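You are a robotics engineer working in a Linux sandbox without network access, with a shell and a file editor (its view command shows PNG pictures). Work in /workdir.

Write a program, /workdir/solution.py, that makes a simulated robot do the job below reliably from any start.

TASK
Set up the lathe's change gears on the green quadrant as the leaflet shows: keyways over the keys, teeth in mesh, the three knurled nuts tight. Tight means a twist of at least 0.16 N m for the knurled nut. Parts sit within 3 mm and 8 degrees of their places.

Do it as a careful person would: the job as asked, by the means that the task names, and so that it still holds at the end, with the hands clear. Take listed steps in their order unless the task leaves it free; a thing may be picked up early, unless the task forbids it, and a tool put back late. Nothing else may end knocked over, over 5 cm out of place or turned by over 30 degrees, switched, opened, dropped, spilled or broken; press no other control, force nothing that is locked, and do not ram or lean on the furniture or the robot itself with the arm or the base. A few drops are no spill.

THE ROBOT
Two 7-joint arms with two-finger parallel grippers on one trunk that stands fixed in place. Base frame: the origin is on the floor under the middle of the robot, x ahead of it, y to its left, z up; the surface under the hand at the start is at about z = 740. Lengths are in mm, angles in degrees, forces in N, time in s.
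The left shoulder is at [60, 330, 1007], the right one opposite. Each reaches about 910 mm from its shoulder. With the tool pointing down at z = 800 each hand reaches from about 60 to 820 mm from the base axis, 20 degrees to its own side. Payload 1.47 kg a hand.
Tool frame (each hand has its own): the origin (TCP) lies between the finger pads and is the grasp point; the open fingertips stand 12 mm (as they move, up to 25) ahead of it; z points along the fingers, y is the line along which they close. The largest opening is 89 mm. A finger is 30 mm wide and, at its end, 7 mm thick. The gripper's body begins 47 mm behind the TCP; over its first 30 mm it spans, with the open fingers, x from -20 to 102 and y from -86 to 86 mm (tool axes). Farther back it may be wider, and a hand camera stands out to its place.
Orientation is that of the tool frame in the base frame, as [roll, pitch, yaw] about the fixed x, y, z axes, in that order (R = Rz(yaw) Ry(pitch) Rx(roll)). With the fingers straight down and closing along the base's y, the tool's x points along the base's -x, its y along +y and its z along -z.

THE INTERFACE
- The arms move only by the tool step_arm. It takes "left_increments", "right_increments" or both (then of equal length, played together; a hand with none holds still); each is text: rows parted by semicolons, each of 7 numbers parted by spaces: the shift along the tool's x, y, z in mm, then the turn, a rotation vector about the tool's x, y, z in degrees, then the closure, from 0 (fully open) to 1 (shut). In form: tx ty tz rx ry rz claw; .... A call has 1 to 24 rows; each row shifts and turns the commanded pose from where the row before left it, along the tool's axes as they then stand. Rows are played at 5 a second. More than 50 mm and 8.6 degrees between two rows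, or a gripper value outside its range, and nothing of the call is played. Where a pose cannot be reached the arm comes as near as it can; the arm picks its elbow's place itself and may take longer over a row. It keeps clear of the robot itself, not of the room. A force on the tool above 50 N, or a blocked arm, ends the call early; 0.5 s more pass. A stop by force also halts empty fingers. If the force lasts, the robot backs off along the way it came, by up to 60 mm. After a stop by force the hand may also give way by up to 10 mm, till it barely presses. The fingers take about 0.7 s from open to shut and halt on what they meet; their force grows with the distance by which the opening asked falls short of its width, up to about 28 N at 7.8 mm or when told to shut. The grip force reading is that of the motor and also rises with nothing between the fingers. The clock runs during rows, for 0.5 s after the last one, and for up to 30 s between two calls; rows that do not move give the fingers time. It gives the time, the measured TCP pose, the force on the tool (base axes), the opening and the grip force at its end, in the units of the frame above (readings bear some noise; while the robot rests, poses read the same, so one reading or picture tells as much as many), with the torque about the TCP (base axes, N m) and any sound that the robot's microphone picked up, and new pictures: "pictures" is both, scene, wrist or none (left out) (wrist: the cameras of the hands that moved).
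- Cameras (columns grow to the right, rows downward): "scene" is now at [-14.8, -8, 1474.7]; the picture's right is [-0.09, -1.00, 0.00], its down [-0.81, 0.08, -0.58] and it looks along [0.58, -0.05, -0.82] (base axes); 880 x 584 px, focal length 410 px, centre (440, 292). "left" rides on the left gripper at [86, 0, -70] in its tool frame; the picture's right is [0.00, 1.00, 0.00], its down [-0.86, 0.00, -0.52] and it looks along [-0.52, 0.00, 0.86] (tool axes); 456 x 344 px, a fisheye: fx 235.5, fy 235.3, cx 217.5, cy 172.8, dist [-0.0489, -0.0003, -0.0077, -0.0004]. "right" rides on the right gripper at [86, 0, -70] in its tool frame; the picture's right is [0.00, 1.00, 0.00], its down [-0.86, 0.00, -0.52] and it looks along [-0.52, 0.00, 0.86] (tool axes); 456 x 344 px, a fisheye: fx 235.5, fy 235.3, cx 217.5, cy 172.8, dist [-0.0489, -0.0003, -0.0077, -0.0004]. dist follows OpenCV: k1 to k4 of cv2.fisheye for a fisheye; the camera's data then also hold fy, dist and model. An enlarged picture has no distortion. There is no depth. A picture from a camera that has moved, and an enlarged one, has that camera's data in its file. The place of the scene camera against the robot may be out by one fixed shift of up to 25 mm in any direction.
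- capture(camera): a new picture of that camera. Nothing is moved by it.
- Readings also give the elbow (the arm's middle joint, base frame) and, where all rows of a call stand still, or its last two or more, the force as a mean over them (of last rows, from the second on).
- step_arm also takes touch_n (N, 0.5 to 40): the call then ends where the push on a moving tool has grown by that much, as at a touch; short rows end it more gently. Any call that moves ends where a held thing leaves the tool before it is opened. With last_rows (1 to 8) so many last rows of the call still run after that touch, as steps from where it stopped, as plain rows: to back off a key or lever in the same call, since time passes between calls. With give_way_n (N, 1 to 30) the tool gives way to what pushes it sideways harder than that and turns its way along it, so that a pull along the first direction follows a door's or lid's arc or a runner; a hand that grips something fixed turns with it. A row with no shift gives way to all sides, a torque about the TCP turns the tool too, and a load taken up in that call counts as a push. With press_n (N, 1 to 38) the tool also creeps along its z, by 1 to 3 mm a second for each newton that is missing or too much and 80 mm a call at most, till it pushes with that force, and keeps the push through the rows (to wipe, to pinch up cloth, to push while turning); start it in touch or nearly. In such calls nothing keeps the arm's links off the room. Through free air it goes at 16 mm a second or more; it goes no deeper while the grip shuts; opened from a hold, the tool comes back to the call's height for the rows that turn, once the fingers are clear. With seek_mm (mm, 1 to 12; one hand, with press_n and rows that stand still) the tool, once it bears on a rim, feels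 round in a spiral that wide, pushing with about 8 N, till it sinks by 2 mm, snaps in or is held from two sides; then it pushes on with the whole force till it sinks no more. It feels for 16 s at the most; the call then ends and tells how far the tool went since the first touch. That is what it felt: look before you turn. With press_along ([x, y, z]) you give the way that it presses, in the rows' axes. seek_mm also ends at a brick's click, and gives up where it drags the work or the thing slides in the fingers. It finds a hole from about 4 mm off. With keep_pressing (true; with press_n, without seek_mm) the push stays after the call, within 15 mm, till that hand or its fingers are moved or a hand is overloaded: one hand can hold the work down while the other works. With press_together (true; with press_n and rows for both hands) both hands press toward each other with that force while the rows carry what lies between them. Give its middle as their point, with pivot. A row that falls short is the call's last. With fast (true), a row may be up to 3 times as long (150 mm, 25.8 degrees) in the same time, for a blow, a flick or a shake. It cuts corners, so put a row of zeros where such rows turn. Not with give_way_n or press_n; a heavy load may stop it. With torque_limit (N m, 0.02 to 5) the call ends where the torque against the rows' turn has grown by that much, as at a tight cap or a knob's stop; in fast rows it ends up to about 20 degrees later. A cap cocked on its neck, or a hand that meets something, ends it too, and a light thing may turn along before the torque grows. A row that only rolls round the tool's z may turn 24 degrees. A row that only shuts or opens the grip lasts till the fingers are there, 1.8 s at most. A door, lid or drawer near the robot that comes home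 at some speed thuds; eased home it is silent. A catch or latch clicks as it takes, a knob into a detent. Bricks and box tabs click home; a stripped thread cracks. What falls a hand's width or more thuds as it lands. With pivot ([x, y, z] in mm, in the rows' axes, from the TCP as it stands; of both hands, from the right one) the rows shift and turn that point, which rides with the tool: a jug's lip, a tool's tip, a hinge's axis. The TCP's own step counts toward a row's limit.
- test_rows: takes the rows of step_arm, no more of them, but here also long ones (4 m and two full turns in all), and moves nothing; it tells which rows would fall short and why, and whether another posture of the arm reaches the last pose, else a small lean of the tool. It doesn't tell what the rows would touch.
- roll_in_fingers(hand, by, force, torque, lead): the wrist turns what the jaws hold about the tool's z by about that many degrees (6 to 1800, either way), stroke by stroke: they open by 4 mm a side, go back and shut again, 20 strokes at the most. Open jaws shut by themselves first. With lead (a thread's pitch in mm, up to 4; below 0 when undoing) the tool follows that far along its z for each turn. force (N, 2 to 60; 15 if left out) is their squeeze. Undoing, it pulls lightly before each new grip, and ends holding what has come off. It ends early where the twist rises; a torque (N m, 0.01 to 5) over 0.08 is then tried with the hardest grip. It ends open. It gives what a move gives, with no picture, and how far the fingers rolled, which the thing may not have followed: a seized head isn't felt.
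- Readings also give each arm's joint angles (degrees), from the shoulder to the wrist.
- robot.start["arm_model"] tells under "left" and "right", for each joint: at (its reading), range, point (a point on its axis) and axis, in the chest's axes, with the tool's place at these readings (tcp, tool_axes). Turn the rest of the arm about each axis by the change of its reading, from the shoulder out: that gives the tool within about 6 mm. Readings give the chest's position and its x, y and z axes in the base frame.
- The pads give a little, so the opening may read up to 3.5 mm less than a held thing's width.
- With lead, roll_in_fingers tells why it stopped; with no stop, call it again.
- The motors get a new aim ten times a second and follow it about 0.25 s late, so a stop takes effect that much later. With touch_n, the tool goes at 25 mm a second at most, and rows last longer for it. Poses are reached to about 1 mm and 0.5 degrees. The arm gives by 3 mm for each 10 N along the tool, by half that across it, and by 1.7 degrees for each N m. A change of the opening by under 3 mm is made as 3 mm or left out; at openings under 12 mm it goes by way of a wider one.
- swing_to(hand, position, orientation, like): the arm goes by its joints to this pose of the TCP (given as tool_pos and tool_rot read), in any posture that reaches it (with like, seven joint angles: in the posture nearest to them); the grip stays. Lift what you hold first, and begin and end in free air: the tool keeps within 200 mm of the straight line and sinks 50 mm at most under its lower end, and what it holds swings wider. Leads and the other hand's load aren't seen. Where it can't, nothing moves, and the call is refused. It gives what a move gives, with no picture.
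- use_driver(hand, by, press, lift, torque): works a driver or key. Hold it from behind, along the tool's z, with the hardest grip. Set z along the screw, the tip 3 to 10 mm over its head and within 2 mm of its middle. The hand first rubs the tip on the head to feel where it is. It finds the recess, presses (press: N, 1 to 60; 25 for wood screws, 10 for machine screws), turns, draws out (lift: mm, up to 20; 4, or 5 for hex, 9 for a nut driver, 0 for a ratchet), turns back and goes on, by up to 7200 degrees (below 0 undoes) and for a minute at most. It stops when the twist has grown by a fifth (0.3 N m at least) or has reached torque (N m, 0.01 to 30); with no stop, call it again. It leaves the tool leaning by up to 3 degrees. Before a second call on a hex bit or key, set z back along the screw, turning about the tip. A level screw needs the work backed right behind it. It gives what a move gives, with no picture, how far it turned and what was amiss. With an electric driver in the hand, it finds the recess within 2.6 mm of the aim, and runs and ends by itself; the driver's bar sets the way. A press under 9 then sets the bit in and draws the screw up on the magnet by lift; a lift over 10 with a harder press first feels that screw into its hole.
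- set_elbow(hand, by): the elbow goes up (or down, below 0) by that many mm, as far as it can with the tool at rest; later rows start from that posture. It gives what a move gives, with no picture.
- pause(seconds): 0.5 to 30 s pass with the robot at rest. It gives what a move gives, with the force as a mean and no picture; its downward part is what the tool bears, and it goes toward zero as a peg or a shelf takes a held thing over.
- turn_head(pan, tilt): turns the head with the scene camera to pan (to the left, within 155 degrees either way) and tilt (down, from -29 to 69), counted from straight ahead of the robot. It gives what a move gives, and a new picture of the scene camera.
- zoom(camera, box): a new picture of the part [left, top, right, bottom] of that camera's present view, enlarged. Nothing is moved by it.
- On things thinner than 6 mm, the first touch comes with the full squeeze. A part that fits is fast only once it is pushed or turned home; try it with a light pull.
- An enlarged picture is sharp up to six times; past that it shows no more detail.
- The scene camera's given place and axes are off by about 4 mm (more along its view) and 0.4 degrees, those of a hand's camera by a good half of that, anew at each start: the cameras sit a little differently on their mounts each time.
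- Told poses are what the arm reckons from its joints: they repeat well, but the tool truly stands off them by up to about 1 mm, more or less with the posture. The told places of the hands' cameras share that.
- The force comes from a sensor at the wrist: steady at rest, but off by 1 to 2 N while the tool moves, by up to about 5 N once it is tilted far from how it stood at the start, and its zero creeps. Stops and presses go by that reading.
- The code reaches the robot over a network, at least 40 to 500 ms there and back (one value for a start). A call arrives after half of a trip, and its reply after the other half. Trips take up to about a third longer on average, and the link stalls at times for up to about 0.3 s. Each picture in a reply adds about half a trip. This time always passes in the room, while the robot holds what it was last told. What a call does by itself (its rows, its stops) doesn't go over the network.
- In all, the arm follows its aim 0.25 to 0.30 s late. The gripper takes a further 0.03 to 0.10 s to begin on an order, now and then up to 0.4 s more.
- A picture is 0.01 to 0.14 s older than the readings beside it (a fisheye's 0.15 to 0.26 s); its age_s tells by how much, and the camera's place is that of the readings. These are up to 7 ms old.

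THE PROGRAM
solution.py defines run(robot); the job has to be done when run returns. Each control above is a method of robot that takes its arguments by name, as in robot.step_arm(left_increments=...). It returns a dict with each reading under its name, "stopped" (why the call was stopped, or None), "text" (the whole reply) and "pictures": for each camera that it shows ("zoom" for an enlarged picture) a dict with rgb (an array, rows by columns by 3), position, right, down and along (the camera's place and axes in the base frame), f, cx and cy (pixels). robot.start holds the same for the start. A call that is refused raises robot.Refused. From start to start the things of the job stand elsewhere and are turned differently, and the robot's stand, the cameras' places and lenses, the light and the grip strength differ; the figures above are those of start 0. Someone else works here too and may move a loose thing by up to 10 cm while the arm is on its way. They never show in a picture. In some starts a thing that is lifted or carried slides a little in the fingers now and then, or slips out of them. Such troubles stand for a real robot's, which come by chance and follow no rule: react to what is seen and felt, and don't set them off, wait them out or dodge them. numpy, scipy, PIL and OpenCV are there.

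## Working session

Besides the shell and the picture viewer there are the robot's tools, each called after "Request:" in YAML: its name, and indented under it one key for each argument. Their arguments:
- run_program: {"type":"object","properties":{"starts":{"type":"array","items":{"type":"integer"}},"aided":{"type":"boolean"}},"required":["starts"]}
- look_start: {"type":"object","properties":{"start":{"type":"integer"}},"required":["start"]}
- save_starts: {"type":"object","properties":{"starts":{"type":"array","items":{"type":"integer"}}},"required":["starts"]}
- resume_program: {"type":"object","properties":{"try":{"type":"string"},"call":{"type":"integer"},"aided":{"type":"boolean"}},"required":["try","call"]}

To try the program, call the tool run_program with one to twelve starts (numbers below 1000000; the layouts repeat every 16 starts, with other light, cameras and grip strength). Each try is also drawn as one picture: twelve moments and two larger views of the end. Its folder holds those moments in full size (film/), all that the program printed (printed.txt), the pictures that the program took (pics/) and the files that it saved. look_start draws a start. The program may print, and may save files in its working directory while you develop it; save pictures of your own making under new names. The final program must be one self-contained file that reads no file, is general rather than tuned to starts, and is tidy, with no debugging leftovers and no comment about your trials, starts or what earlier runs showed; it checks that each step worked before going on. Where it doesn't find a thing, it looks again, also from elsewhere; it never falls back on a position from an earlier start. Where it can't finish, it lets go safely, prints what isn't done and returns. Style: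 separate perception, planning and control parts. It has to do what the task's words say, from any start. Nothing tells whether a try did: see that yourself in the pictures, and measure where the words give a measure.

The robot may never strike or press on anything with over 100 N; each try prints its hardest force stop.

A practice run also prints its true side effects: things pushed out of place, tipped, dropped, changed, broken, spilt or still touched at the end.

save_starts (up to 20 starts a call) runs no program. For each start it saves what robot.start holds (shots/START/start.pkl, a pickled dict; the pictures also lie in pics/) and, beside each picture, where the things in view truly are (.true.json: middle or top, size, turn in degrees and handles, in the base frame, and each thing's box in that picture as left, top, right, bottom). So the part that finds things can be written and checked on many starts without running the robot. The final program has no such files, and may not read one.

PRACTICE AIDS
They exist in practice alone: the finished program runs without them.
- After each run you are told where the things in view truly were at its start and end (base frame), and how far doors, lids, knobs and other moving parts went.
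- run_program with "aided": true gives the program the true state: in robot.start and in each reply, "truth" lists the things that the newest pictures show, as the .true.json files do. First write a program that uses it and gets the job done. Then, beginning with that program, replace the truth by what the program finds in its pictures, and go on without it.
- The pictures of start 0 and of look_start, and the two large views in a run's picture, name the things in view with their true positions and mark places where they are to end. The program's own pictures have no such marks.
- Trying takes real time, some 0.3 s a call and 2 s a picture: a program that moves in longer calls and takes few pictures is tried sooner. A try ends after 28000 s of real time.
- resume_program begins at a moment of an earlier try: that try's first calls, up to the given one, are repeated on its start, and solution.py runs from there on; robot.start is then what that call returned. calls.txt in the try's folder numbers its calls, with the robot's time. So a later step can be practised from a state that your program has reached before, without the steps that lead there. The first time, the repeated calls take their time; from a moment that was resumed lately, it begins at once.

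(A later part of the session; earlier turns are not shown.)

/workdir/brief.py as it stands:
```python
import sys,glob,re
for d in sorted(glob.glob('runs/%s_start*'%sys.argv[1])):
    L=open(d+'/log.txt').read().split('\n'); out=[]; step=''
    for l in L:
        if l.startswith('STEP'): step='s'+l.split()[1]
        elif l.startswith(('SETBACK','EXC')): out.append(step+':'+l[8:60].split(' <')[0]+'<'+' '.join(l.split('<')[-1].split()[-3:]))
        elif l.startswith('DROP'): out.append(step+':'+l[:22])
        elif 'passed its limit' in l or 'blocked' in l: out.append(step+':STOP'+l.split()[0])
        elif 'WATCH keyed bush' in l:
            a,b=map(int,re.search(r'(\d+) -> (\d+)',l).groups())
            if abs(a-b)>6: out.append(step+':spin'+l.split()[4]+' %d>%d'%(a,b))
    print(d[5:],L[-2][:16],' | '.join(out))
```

```bash
cd /workdir; cat cfg.json; wc -l src/*.py; ls runs | tail -15; python3 brief.py 030
```

```text
{"drop":0.25}
    17 src/a_head.py
    27 src/b_measures.py
    96 src/c_geometry.py
   278 src/d_fit.py
   129 src/e_shapes.py
   288 src/f_bench.py
   135 src/g_close.py
    79 src/h_chain.py
   110 src/i_room.py
   262 src/j_grasp.py
   160 src/k_arm.py
   466 src/l_job.py
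  2047 total
029_start57
029_start60
029_start61
029_start62
029_start63
030_start62
030_start64
030_start65
030_start66
030_start67
030_start68
030_start70
030_start74
030_start75
030_start76
030_start62 END real 3824s s2:the part isn't where it was seen<do bring examine | s8:DROP sight 24-tooth bl | s8:the part slipped out of the fingers<grip play call | s11:DROP sight knurled nut | s11:the part slipped out of the fingers<grip play call
030_start64 END real 3727s :the robot refused a move (it found no way there; not<swing swing call | s0:DROP sight keyed bush  | s0:the part slipped out of the fingers<grip play call | s1:DROP sight keyed bush  | s1:the part slipped out of the fingers<grip play call | s3:DROP sight 16-tooth st | s3:the part slipped out of the fingers<grip play call | s7:DROP swing 20-tooth wh | s7:the part slipped out of the fingers<grip play call | s9:DROP swing knurled nut | s9:the part slipped out of the fingers<grip play call
030_start65 END real 2097s s1:DROP sight keyed bush  | s1:the part slipped out of the fingers<grip play call | s1:no way was found to take the part upright<do do bring | s7:DROP sight 20-tooth wh | s7:the part slipped out of the fingers<grip play call | s7:stud 1 can't be made out<true_up_keys measure_studs note_stud | s7:stud 1 can't be made out<true_up_keys measure_studs note_stud | s7:stud 1 can't be made out<true_up_keys measure_studs note_stud | s7:stud 1 can't be made out<true_up_keys measure_studs note_stud | s7:stud 1 can't be made out<true_up_keys measure_studs note_stud | s7:stud 1 can't be made out<true_up_keys measure_studs note_stud | s7:stud 1 can't be made out<true_up_keys measure_studs note_stud | s7:stud 1 can't be made out<true_up_keys measure_studs note_stud | s7:stud 1 can't be made out<true_up_keys measure_studs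 note_stud | s7:stud 1 can't be made out<true_up_keys measure_studs note_stud | s7:stud 1 can't be made out<true_up_keys measure_studs note_stud | s7:20-tooth white gear on stud 2, which failed 12 times<work persist persist
030_start66 END real 3781s :the robot refused a move (it found no way there; not<swing swing call | s1:the fingers didn't get hold of the part<bring pick_up take | s4:spin3 193>186 | s9:the part isn't where it was seen<do bring examine | s9:DROP sight knurled nut | s9:the part slipped out of the fingers<grip play call | s9:the part slipped out of the fingers<swing swing call
030_start67 END real 2735s s4:DROP sight collar [583 | s4:the part slipped out of the fingers<grip play call | s4:spin3 181>189 | s4:the part won't come to sit right<do do finish | s5:DROP sight 27-tooth ir | s5:the part slipped out of the fingers<grip play call | s7:DROP sight 20-tooth wh | s7:the part slipped out of the fingers<grip play call | s7:stud 1 can't be made out<true_up_keys measure_studs note_stud | s7:stud 1 can't be made out<true_up_keys measure_studs note_stud | s7:stud 1 can't be made out<true_up_keys measure_studs note_stud | s7:stud 1 can't be made out<true_up_keys measure_studs note_stud | s7:the part isn't on its stud<g do_again finish | s7:stud 1 can't be made out<true_up_keys measure_studs note_stud | s7:stud 1 can't be made out<true_up_keys measure_studs note_stud | s7:stud 1 can't be made out<true_up_keys measure_studs note_stud | s7:stud 1 can't be made out<true_up_keys measure_studs note_stud | s7:stud 1 can't be made out<true_up_keys measure_studs note_stud | s7:stud 1 can't be made out<true_up_keys measure_studs note_stud | s7:20-tooth white gear on stud 2, which failed 12 times<work persist persist
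030_start68 END real 2340s s3:DROP sight 16-tooth st | s3:the part slipped out of the fingers<grip play call | s8:DROP sight 24-tooth bl | s8:the part slipped out of the fingers<grip play call | s8:stud 2 can't be made out<true_up_keys measure_studs note_stud | s8:stud 2 can't be made out<true_up_keys measure_studs note_stud | s8:stud 2 can't be made out<true_up_keys measure_studs note_stud | s8:stud 2 can't be made out<true_up_keys measure_studs note_stud | s8:stud 2 can't be made out<true_up_keys measure_studs note_stud | s8:stud 2 can't be made out<true_up_keys measure_studs note_stud | s8:stud 2 can't be made out<true_up_keys measure_studs note_stud | s8:stud 2 can't be made out<true_up_keys measure_studs note_stud | s8:stud 2 can't be made out<true_up_keys measure_studs note_stud | s8:stud 2 can't be made out<true_up_keys measure_studs note_stud | s8:stud 2 can't be made out<true_up_keys measure_studs note_stud | s8:24-tooth blue gear on stud 3, which failed 12 times <work persist persist
030_start70 END real 2282s s0:DROP sight keyed bush  | s0:the part slipped out of the fingers<grip play call | s0:no way was found to take the part upright<do do bring | s5:spin1 179>195 | s6:spin1 198>178 | s7:DROP sight 20-tooth wh | s7:the part slipped out of the fingers<grip play call | s7:stud 1 can't be made out<true_up_keys measure_studs note_stud | s7:stud 1 can't be made out<true_up_keys measure_studs note_stud | s7:stud 1 can't be made out<true_up_keys measure_studs note_stud | s7:stud 1 can't be made out<true_up_keys measure_studs note_stud | s7:stud 1 can't be made out<true_up_keys measure_studs note_stud | s7:stud 1 can't be made out<true_up_keys measure_studs note_stud | s7:stud 1 can't be made out<true_up_keys measure_studs note_stud | s7:stud 1 can't be made out<true_up_keys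 measure_studs note_stud | s7:stud 1 can't be made out<true_up_keys measure_studs note_stud | s7:stud 1 can't be made out<true_up_keys measure_studs note_stud | s7:stud 1 can't be made out<true_up_keys measure_studs note_stud | s7:20-tooth white gear on stud 2, which failed 12 times<work persist persist
030_start74 END real 3352s s1:DROP swing keyed bush  | s1:the part slipped out of the fingers<grip play call | s4:STOP#282 | s7:DROP swing 20-tooth wh | s7:the part slipped out of the fingers<grip play call | s8:DROP swing 24-tooth bl | s8:the part slipped out of the fingers<grip play call | s9:DROP swing knurled nut | s9:the part slipped out of the fingers<grip play call
030_start75 END real 2410s s0:DROP sight keyed bush  | s0:the part slipped out of the fingers<grip play call | s4:DROP swing collar [ 58 | s4:the part slipped out of the fingers<grip play call | s4:spin3 193>186 | s7:DROP sight 20-tooth wh | s7:the part slipped out of the fingers<grip play call | s7:stud 1 can't be made out<true_up_keys measure_studs note_stud | s7:stud 1 can't be made out<true_up_keys measure_studs note_stud | s7:stud 1 can't be made out<true_up_keys measure_studs note_stud | s7:stud 1 can't be made out<true_up_keys measure_studs note_stud | s7:the part isn't on its stud<g do_again finish | s7:stud 1 can't be made out<true_up_keys measure_studs note_stud | s7:stud 1 can't be made out<true_up_keys measure_studs note_stud | s7:stud 1 can't be made out<true_up_keys measure_studs note_stud | s7:stud 1 can't be made out<true_up_keys measure_studs note_stud | s7:stud 1 can't be made out<true_up_keys measure_studs note_stud | s7:stud 1 can't be made out<true_up_keys measure_studs note_stud | s7:20-tooth white gear on stud 2, which failed 12 times<work persist persist
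030_start76 END real 4430s s2:DROP sight keyed bush  | s2:the part slipped out of the fingers<grip play call | s5:the part slipped out of the fingers<move play call | s7:DROP swing 20-tooth wh | s7:the part slipped out of the fingers<grip play call | s7:the part isn't on its stud<g do_again finish | s7:stud 1 can't be made out<true_up_keys measure_studs note_stud | s7:stud 1 can't be made out<true_up_keys measure_studs note_stud | s7:stud 1 can't be made out<true_up_keys measure_studs note_stud | s7:the part isn't on its stud<g do_again finish | s7:the part isn't where it was seen<turn_key make_room examine | s8:DROP swing 24-tooth bl | s8:the part slipped out of the fingers<grip play call
```

```bash
cd /workdir; cat src/l_job.py
```

```text
# ======================================================================================================
# Control: the job
# ======================================================================================================

HEAD_POSES = ((-3, 52), (25, 50), (-30, 50), (0, 36))
STEREO = ((30, -60, 80), (30, 60, 80))  # where a thing lies in the tool's frame for two close views of it
LOOK_HEADINGS = (180, 100)              # of the camera, for a first and for a second pair of views
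OVERVIEW = ((20, 0, 150),)
ATTEMPTS = 12


def persist(name, first, again=None):
    """Does something, and does it again after each setback; a computation that fails is one, too."""
    for attempt in range(ATTEMPTS):
        try:
            return (again if attempt and again else first)()
        except Exception as setback:
            print(f"{name}: {setback}")
    raise Setback(f"{name}, which failed {ATTEMPTS} times")


class Job:
    def __init__(self, robot):
        self.robot = robot
        self.arms = {side: Arm(robot, side) for side in ("left", "right")}
        self.bench = self.board_as_seen = None
        self.ruled_out = []  # sightings that a close look didn't bear out
        self.balked = []     # poses of the tool at which a grasp has failed

    def work(self):
        for arm in self.arms.values():
            persist(f"{arm.side} arm", arm.unfold)
        persist("board", self.find_bench)
        persist("cameras", self.calibrate)
        for step in STEPS:
            persist(step, partial(self.do, step), partial(self.do_again, step))
        persist("last check", self.check_train)

    def do(self, step):
        if step.kind is not BUSH:
            self.true_up_keys()
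        self.finish(self.bring(step), step)

    def do_again(self, step):
        """Looks at everything anew, and goes on from wherever the step's part now is."""
        stud = self.bench.studs[step.stud].p
        self.survey()
        arm = self.take_arm(stud, stud)
        if self.find_on_stud(arm, step):
            return self.finish(arm, step)
        if step.kind in self.bench.missing():
            self.clear_other_studs(step)
        self.do(step)

    def clear_other_studs(self, step):
        """Takes the step's part off a wrong stud, if it has fallen onto one."""
        bench = self.bench
        for index, stud in enumerate(bench.studs):
            free_from = min((s.foot for s in STEPS if s.stud == index and s not in bench.done), default=None)
            if index != step.stud and free_from:
                arm = self.take_arm(stud.p, stud.p)
                part = self.find_on_stud(arm, Step(step.kind, index, free_from))
                if part and part.pose.p[2] > free_from - 3 and self.move_away(arm, part):
                    return
        bench.mounted = None

    # ---- the arms

    def room(self, without=None):
        return Room(self.bench.heights(without), self.balked)

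    def other(self, arm):
        return next(other for other in self.arms.values() if other is not arm)

    def take_arm(self, place, stud):
        """The arm for work between these two places; the other goes out of its way."""
        arm = self.arms[choose_side({side: arm.chain for side, arm in self.arms.items()}, place, stud)]
        self.park(self.other(arm))
        return arm

    def park(self, *arms):
        for arm in arms:
            if arm.grasp:
                self.set_aside(arm)
            if np.linalg.norm(arm.pose.p - arm.home.p) > 5:
                arm.come_over(self.room(), arm.home)
                arm.grip(FULL_OPENING)

    def tour(self, arm, point, spots=STEREO, heading=180.0, margin=12):
        """Brings the arm's camera to one pose after another from which it sees the point, one for each spot."""
        room = self.room()
        poses = plan_looks(arm.chain, room, arm.outline, point, spots, heading, margin)
        if poses is None:
            raise Setback("no place was found to look from")
        for pose in sorted(poses, key=lambda pose: np.linalg.norm(pose.p - arm.pose.p)):
            arm.travel(room, pose)
            yield pose

    def look_at(self, arm, point, span, *where, **how):
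        return [arm.look(point, span) for _ in self.tour(arm, point, *where, **how)]

    # ---- finding things

    def find_bench(self):
        for pan, tilt in HEAD_POSES:
            self.board_as_seen = find_board(View.of(self.robot.turn_head(pan=pan, tilt=tilt)["pictures"]["scene"]))
            if self.board_as_seen:
                self.bench = Bench(Pose(np.r_[self.board_as_seen.p[:2], BOARD_TOP], turn(Z, self.board_as_seen.heading)))
                return
        raise Setback("the board with the quadrant isn't in sight")

    def photograph(self, wide=False):
        """A sharp view of the bench from the head, with the arms out of the way."""
        self.park(*self.arms.values())
        whole, tiles = View.of(self.robot.capture(camera="scene")["pictures"]["scene"]), []
        for spot in itertools.product((-100, 120, 340)[:3 if wide else 2], (0, -240, 240, -480, 480)[:5 if wide else 3]):
            corners = whole.project(self.board_as_seen.apply(rectangle((130, 140), 0, spot)))
            corners = np.clip([corners.min(0), corners.max(0)], 0, whole.rgb.shape[1::-1])
            if np.all(corners[1] - corners[0] > 30):
                tiles.append(View.of(enlarge(self.robot, "scene", corners)))
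        view = stitch(whole, tiles)
        self.board_as_seen = fit_board(view, self.board_as_seen).pose
        return view

    def study(self, view):
        """Notes the table and the loose parts; the board's known place takes out the head camera's error."""
        view = view.moved(self.bench.board @ self.board_as_seen.inverse())
        self.bench.map_table(view)
        self.bench.loose = []
        self.note(view)

    def note(self, view):
        """Adds the parts in the view, of each kind as many as are still missing."""
        missing = self.bench.missing()
        for part in find_parts(view, self.bench, list(dict.fromkeys(missing))):
            known = [other for other in self.ruled_out if other.kind is part.kind] + self.bench.loose
            if part.kind in missing and all(np.linalg.norm(part.middle - other.middle) > 10 for other in known):
                missing.remove(part.kind)
                self.bench.loose.append(part)

    def survey(self, wide=False):
        self.study(self.photograph(wide))

    def sweep(self, kind):
        """Looks over the bench with the hands' cameras, which see behind what hides a part from the head."""
        for y, x in itertools.product((-300, -150, 0, 150, 300), (-100, 30, 160)):
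            place = self.bench.board.apply((x, y, 0))
            if not self.bench.parts(kind):
                with suppress(Setback):
                    self.note(*self.look_at(self.take_arm(place, place), place, 100, OVERVIEW))

    def calibrate(self):
        """Finds how each hand's camera sits, and where the board truly is, by the outer gears on their pegs."""
        bench, view, spots, places = self.bench, self.photograph(), [], []
        for arm in self.arms.values():
            self.park(self.other(arm))
            self.study(view)
            gears = [part for part in bench.loose if part.kind.teeth and bench.peg_under(part.middle) is not None]
            for part in sorted(gears, key=lambda part: np.linalg.norm(part.middle - arm.home.p)):
                spot, place = bench.peg_under(part.middle), self.calibrate_on(arm, part)
                if place is not None:
                    spots, places = spots + [spot], places + [place]
                    bench.place_board(board_through(spots, places, bench.board.heading))
                    break
            else:
                raise Setback(f"no gear could be made out with the {arm.side} camera")
        self.study(view)

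    def calibrate_on(self, arm, part):
        """Sets the camera's error from views all round a gear; gives the gear's place, or None if they disagree."""
        sightings, reach = [], 36
        for heading, spots in ((180, OVERVIEW), (180, STEREO), (90, [(10, 0, 75)]), (270, [(10, 0, 75)])):
            for view in self.look_at(arm, part.middle, part.kind.shape.radius + reach, spots, heading, 36):
                fit = fit_landmark(part, view, reach)
                if fit.quality < LEAST_QUALITY:
                    return None
                sightings.append((view, fit.pose))
            part, reach = Part(part.kind, Pose(np.r_[fit.pose.p[:2], PEG_SEAT], turn(Z, fit.pose.heading))), 12
        error, landmark, miss = fit_camera(part.kind, sightings)
        if miss > 1.0:
            return None
        arm.camera_error = error
        return landmark.p

    def choose_part(self, step):
        for look in (lambda: None, self.survey, lambda: self.survey(wide=True), lambda: self.sweep(step.kind)):
            look()
            stud = self.bench.studs[step.stud].p
            if self.bench.parts(step.kind):
                return min(self.bench.parts(step.kind), key=lambda part: np.linalg.norm(part.middle - stud))
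        self.ruled_out.clear()
        raise Setback("no such part is in sight")

    def examine(self, arm, sighting):
        """The loose part as two close views show it."""
        bench, kind = self.bench, sighting.kind
        for heading in LOOK_HEADINGS:
            views = self.look_at(arm, sighting.middle, kind.shape.radius + 26, heading=heading)
            part = inspect(kind, views, sighting.middle, bench.floors(sighting.middle, 22), bench.stacks())
            if part and not bench.is_fixture(part):
                bench.loose.remove(min(bench.parts(kind), key=lambda other: np.linalg.norm(other.middle - part.middle)))
                bench.loose.append(part)
                return part
        self.ruled_out.append(sighting)
        raise Setback("the part isn't where it was seen")

    def find_on_stud(self, arm, step):
        """The step's part, if two close views show it on its stud."""
        bench, stud = self.bench, self.bench.studs[step.stud]
        for heading in LOOK_HEADINGS:
            views = self.look_at(arm, stud.p + 22 * Z, max(step.kind.shape.radius + 6, 24), heading=heading)
            part = fit_on_stud(step, stud, views, bench.stacks())
            if part:
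                break
        bench.mounted = part
        return part

    def measure_studs(self, indices):
        """Notes where those studs stand and how their keys are turned."""
        bench, middle = self.bench, self.bench.studs[1].p
        arm, points = self.take_arm(middle, middle), [bench.studs[index].p + 18 * Z for index in indices]
        views = [[arm.look(point, 30) for point in points] for _ in self.tour(arm, middle + 18 * Z)]
        for index, pair in zip(indices, zip(*views)):
            self.note_stud(index, pair, bench.stacks(but=index))

    def note_stud(self, index, views, others):
        fit = fit_stack(self.bench.stack(index), self.bench.studs[index], views, others)
        if fit.quality < 0.25:
            raise Setback(f"stud {index + 1} can't be made out")
        self.bench.place_stud(index, Pose(fit.pose.p, turn(Z, fit.pose.heading)))

    # ---- fetching a part

    def bring(self, step):
        """Fetches a part, sets it upright if need be, and puts it on its stud; gives the arm that did it."""
        bench, part, staged = self.bench, self.choose_part(step), False
        seat = entry_seat(bench, step, bench.drawn_heading(step.stud))
        arm = self.take_arm(part.middle, seat.p)
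        for _ in range(6):
            part = self.examine(arm, part)
            room = self.room(part)
            mount = part.upright and plan_mount(arm.chain, room, part, seat)
            if mount:
                self.pick_up(arm, part, mount[0])
                self.put_on(arm, step, mount[1])
                return arm
            shift = plan_shift(arm.chain, room, part, free_spots(bench, room, part.middle), staged)
            if shift:
                self.pick_up(arm, part, shift[0])
                part, staged = self.put_down(arm, shift[1]), True
                arm = self.take_arm(part.middle, seat.p)
            else:
                self.park(arm)
                arm = self.other(arm)
        self.make_room([part.middle, seat.p], but=part)
        raise Setback("no way was found to take the part upright")

    def make_room(self, places, but=None):
        """Moves a loose part away from where the fingers found no room."""
        self.balked.clear()
        part = in_the_way(self.bench, places, but)
        if part:
            arm = self.take_arm(part.middle, part.middle)
            self.move_away(arm, self.examine(arm, part))

    def move_away(self, arm, part):
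        """Sets a part down at a free place; tells whether there was a way to."""
        room = self.room(part)
        shift = plan_shift(arm.chain, room, part, free_spots(self.bench, room, part.middle), staged=False)
        if shift:
            self.pick_up(arm, part, shift[0])
            self.put_down(arm, shift[1])
        return shift is not None

    def take(self, arm, room, grasp):
        """Closes the fingers on a part."""
        arm.grip(grasp.opening)
        arm.come_over(room, grasp.pose)
        if arm.feel_down(grasp.pose):
            arm.grip(0)
            if -3.7 < arm.opening - grasp.width < 2.5:
                return
        self.balked.append(grasp.pose)
        arm.withdraw(max(grasp.opening, arm.opening + 4 * (arm.closure == 1)), room)
        raise Setback("the fingers didn't get hold of the part")

    def pick_up(self, arm, part, grasp):
        self.take(arm, self.room(), grasp)
        arm.grasp = grasp
        self.bench.remove(part)
        arm.go(arm.pose.shifted(15 * Z), step=6)

    def put_down(self, arm, pose):
        """Sets the held part down with the tool at that pose; gives the part as it is let go."""
        room = self.room()
        arm.come_over(room, pose)
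        arm.move(pose, step=4, touch_n=3)
        part = arm.held
        self.bench.loose.append(Part(part.kind, part.pose, doubt=SURVEY_DOUBT))
        arm.withdraw(arm.grasp.width + 20, self.room())
        return self.bench.loose[-1]

    def set_aside(self, arm):
        """Sets down on the table whatever the fingers still hold."""
        room, lean = self.room(), math.degrees(math.asin(arm.pose.R[2, 0]))
        spots = free_spots(self.bench, room, arm.pose.p)
        pose = plan_put_down(arm.chain, arm.joints, room, arm.grasp, spots, lean, arm.pose)
        if pose is None:
            raise Setback("no free place was found for the part")
        self.put_down(arm, pose)

    # ---- work at a stud

    def sight(self, arm, step, seat):
        """Measures, from beside the stud, how the part sits in the fingers and where the stud is."""
        bench, held = self.bench, arm.grasp.held
        arm.travel(self.room(), sight_pose(seat @ held.pose.inverse(), held))
        fit = fit_held(held, arm.look(arm.held.middle, held.kind.shape.radius + 9, in_tool=True))
        if fit.quality < 0.25 or fit.pose.tilt < 165:
            raise Setback("the part has shifted in the fingers")
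        arm.grasp.held = straightened(Part(held.kind, fit.pose), within=2)
        others = bench.stacks(but=step.stud) + [(held.kind.shape, arm.held.pose)]
        self.note_stud(step.stud, [arm.look(bench.studs[step.stud].p + 22 * Z, 24)], others)
        if step.kind.is_ring and abs(bench.key_error(step.stud)) > KEY_TOLERANCE:
            raise Setback("the key has turned away")

    def put_on(self, arm, step, seat):
        """Lowers the held part onto its stud and lets it go there."""
        for _ in range(3):
            self.sight(arm, step, seat)
            seat = entry_seat(self.bench, step, self.bench.studs[step.stud].heading if step.kind.is_ring else seat.heading)
            tool = seat @ arm.grasp.held.pose.inverse()
            over = tool.shifted((STUD_TOP + 4 - seat.p[2]) * Z)
            arm.go(over.shifted(10 * Z), over, step=15)
            arm.move(tool.shifted(-Z), step=3, touch_n=3)
            if arm.held.pose.p[2] > seat.p[2] + 0.7:
                arm.press(7)
            if arm.held.pose.p[2] < RELEASE_FOOT.get(step.kind, RING_RELEASE_FOOT):
                if step.kind is NUT:
                    self.start_thread(arm)
                self.bench.mounted = arm.held
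                return arm.withdraw(arm.grasp.opening, self.room())
            arm.ease_off()
            arm.go(arm.pose.shifted(15 * Z), step=5)
        raise Setback("the part won't go onto the stud")

    @staticmethod
    def start_thread(arm):
        count = math.ceil(FIRST_TURN / 8)
        arm.press(4, [(0, 0, 0, 0, 0, FIRST_TURN / count)] * count, pivot=arm.grasp.held.middle.tolist())

    def finish(self, arm, step):
        """Looks at the part on its stud and works on it, till it sits as the leaflet shows."""
        bench, kind, tight = self.bench, step.kind, False
        heading, stud = bench.drawn_heading(step.stud), bench.studs[step.stud].p
        for tries in range(7):
            part = self.find_on_stud(arm, step)
            if part is None:
                raise Setback("the part isn't on its stud")
            foot, error = part.pose.p[2], abs(wrap(part.pose.heading - heading))
            down = part.upright and foot < step.foot + 1.2
            if down and (tight if kind is NUT else error < KEY_PLAY):
                return bench.complete(step)
            if tries > 1 and is_perched(part) and self.move_away(arm, part):
                break
            if kind is NUT:
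                tight = self.tighten(arm, part)
            elif kind.is_ring and not down and (error < 2 * KEY_PLAY or not part.upright):
                if tries and kind.teeth and foot > step.foot + 5:  # it may be resting on its mate's teeth
                    self.true_up_keys(but=step.stud)
                    arm = self.take_arm(stud, stud)
                self.press_home(arm, part, step)
            else:
                self.turn_key(arm, part, heading)
        raise Setback("the part won't come to sit right")

    def true_up_keys(self, but=None):
        """Turns the keys back to where the leaflet has them, since the bushes are free to spin on their studs."""
        bench = self.bench
        indices = [index for index in range(3) if index != but and bench.steps_on(index)[-1].kind is not NUT]
        for turns_left in reversed(range(6)):
            self.measure_studs(indices)
            chosen = choose_key_turn(bench, indices)
            if chosen and turns_left:
                step, lift = chosen
                part = Part(step.kind, bench.seat(step))
                self.turn_key(self.take_arm(part.middle, part.middle), part, bench.drawn_heading(step.stud), lift)
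            elif all(abs(bench.key_error(index)) < KEY_TOLERANCE - 2 for index in indices):
                return
        raise Setback("the keys won't stay as the leaflet shows")

    def turn_key(self, arm, part, heading, lift=0.0):
        """Takes the part on its stud again and turns it toward that heading."""
        room, planned = self.room(), plan_turn(arm.chain, self.room(part), part, heading)
        if planned is None:
            self.make_room([part.middle])
            raise Setback("the fingers have no room to turn the part")
        grasp, goal = planned
        pivot = grasp.held.middle.tolist()
        self.take(arm, room, grasp)
        try:
            if lift:
                arm.go(arm.pose.shifted(lift * Z), goal.shifted(lift * Z), step=4)
                arm.move(goal, step=3, touch_n=3)
            else:
                arm.move(goal, torque_limit=0.3)
            arm.press(6)
            if lift and arm.pose.p[2] > goal.p[2] + 3:  # tooth on tooth: rock it in
                arm.press(6, [(0, 0, 0, 0, 0, way) for way in [1] * 6 + [-1] * 12 + [1] * 6], pivot=pivot)
        finally:
            arm.withdraw(grasp.opening, room)

    def come_astride(self, arm, part, height, opening):
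        """Lowers the fingertips to that height on either side of the part's stud, with the key between them."""
        pose = plan_astride(arm.chain, part.pose.p, self.bench.board.heading, height, opening)
        if pose is None:
            raise Setback("the hand doesn't reach the stud")
        arm.grip(opening)
        arm.come_over(self.room(), pose)
        return pose

    def press_home(self, arm, part, step):
        """Pushes a gear or collar down its bush with the fingertips."""
        opening, thickness = 22 if part.kind.teeth else 20, part.kind.shape.height
        pose = self.come_astride(arm, part, part.pose.p[2] + thickness - 3, opening)
        arm.move(pose, step=3, touch_n=3)
        for force in (20, 28, 33, 38, 38, 38):
            gone_astray = arm.press(force) or arm.pose.tilt < 177
            if gone_astray or arm.pose.p[2] - fingertip(opening) - thickness < step.foot + 0.7:
                break
        arm.withdraw(opening + 8, self.room())

    def tighten(self, arm, part):
        """Screws the nut down; tells whether the twist rose to the tightening torque."""
        opening, stopped = NUT.width + 9, None
        pose = self.come_astride(arm, part, NUT_GRIP_HEIGHT, opening)
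        for _ in range(12):
            if not arm.feel_down(Pose(pose.p, pointing_down(arm.pose.heading))):
                break
            stopped = arm.call("roll_in_fingers", hand=arm.side, by=360, torque=TIGHTENING_TORQUE, lead=THREAD_PITCH)
            arm.closure = 1 - arm.opening / FULL_OPENING
            if stopped:
                break
        arm.withdraw(max(opening, arm.opening), self.room())
        return "torque" in (stopped or "")

    def check_train(self):
        """Looks at the finished studs once more."""
        self.measure_studs(range(3))
        for index in range(3):
            if abs(self.bench.key_error(index)) > KEY_TOLERANCE:
                print(f"Not done: the parts on stud {index + 1} have turned away from where the leaflet has them.")


def run(robot):
    job = Job(robot)
    try:
        job.work()
    except Setback as setback:
        left = [str(step) for step in STEPS if not job.bench or step not in job.bench.done]
        print(f"Stopped at {setback}. Not done: {', '.join(left) or 'the last check'}.")
    for arm in job.arms.values() if job.bench else ():
        with suppress(Setback):
            persist(f"parking the {arm.side} arm", partial(job.park, arm))
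```

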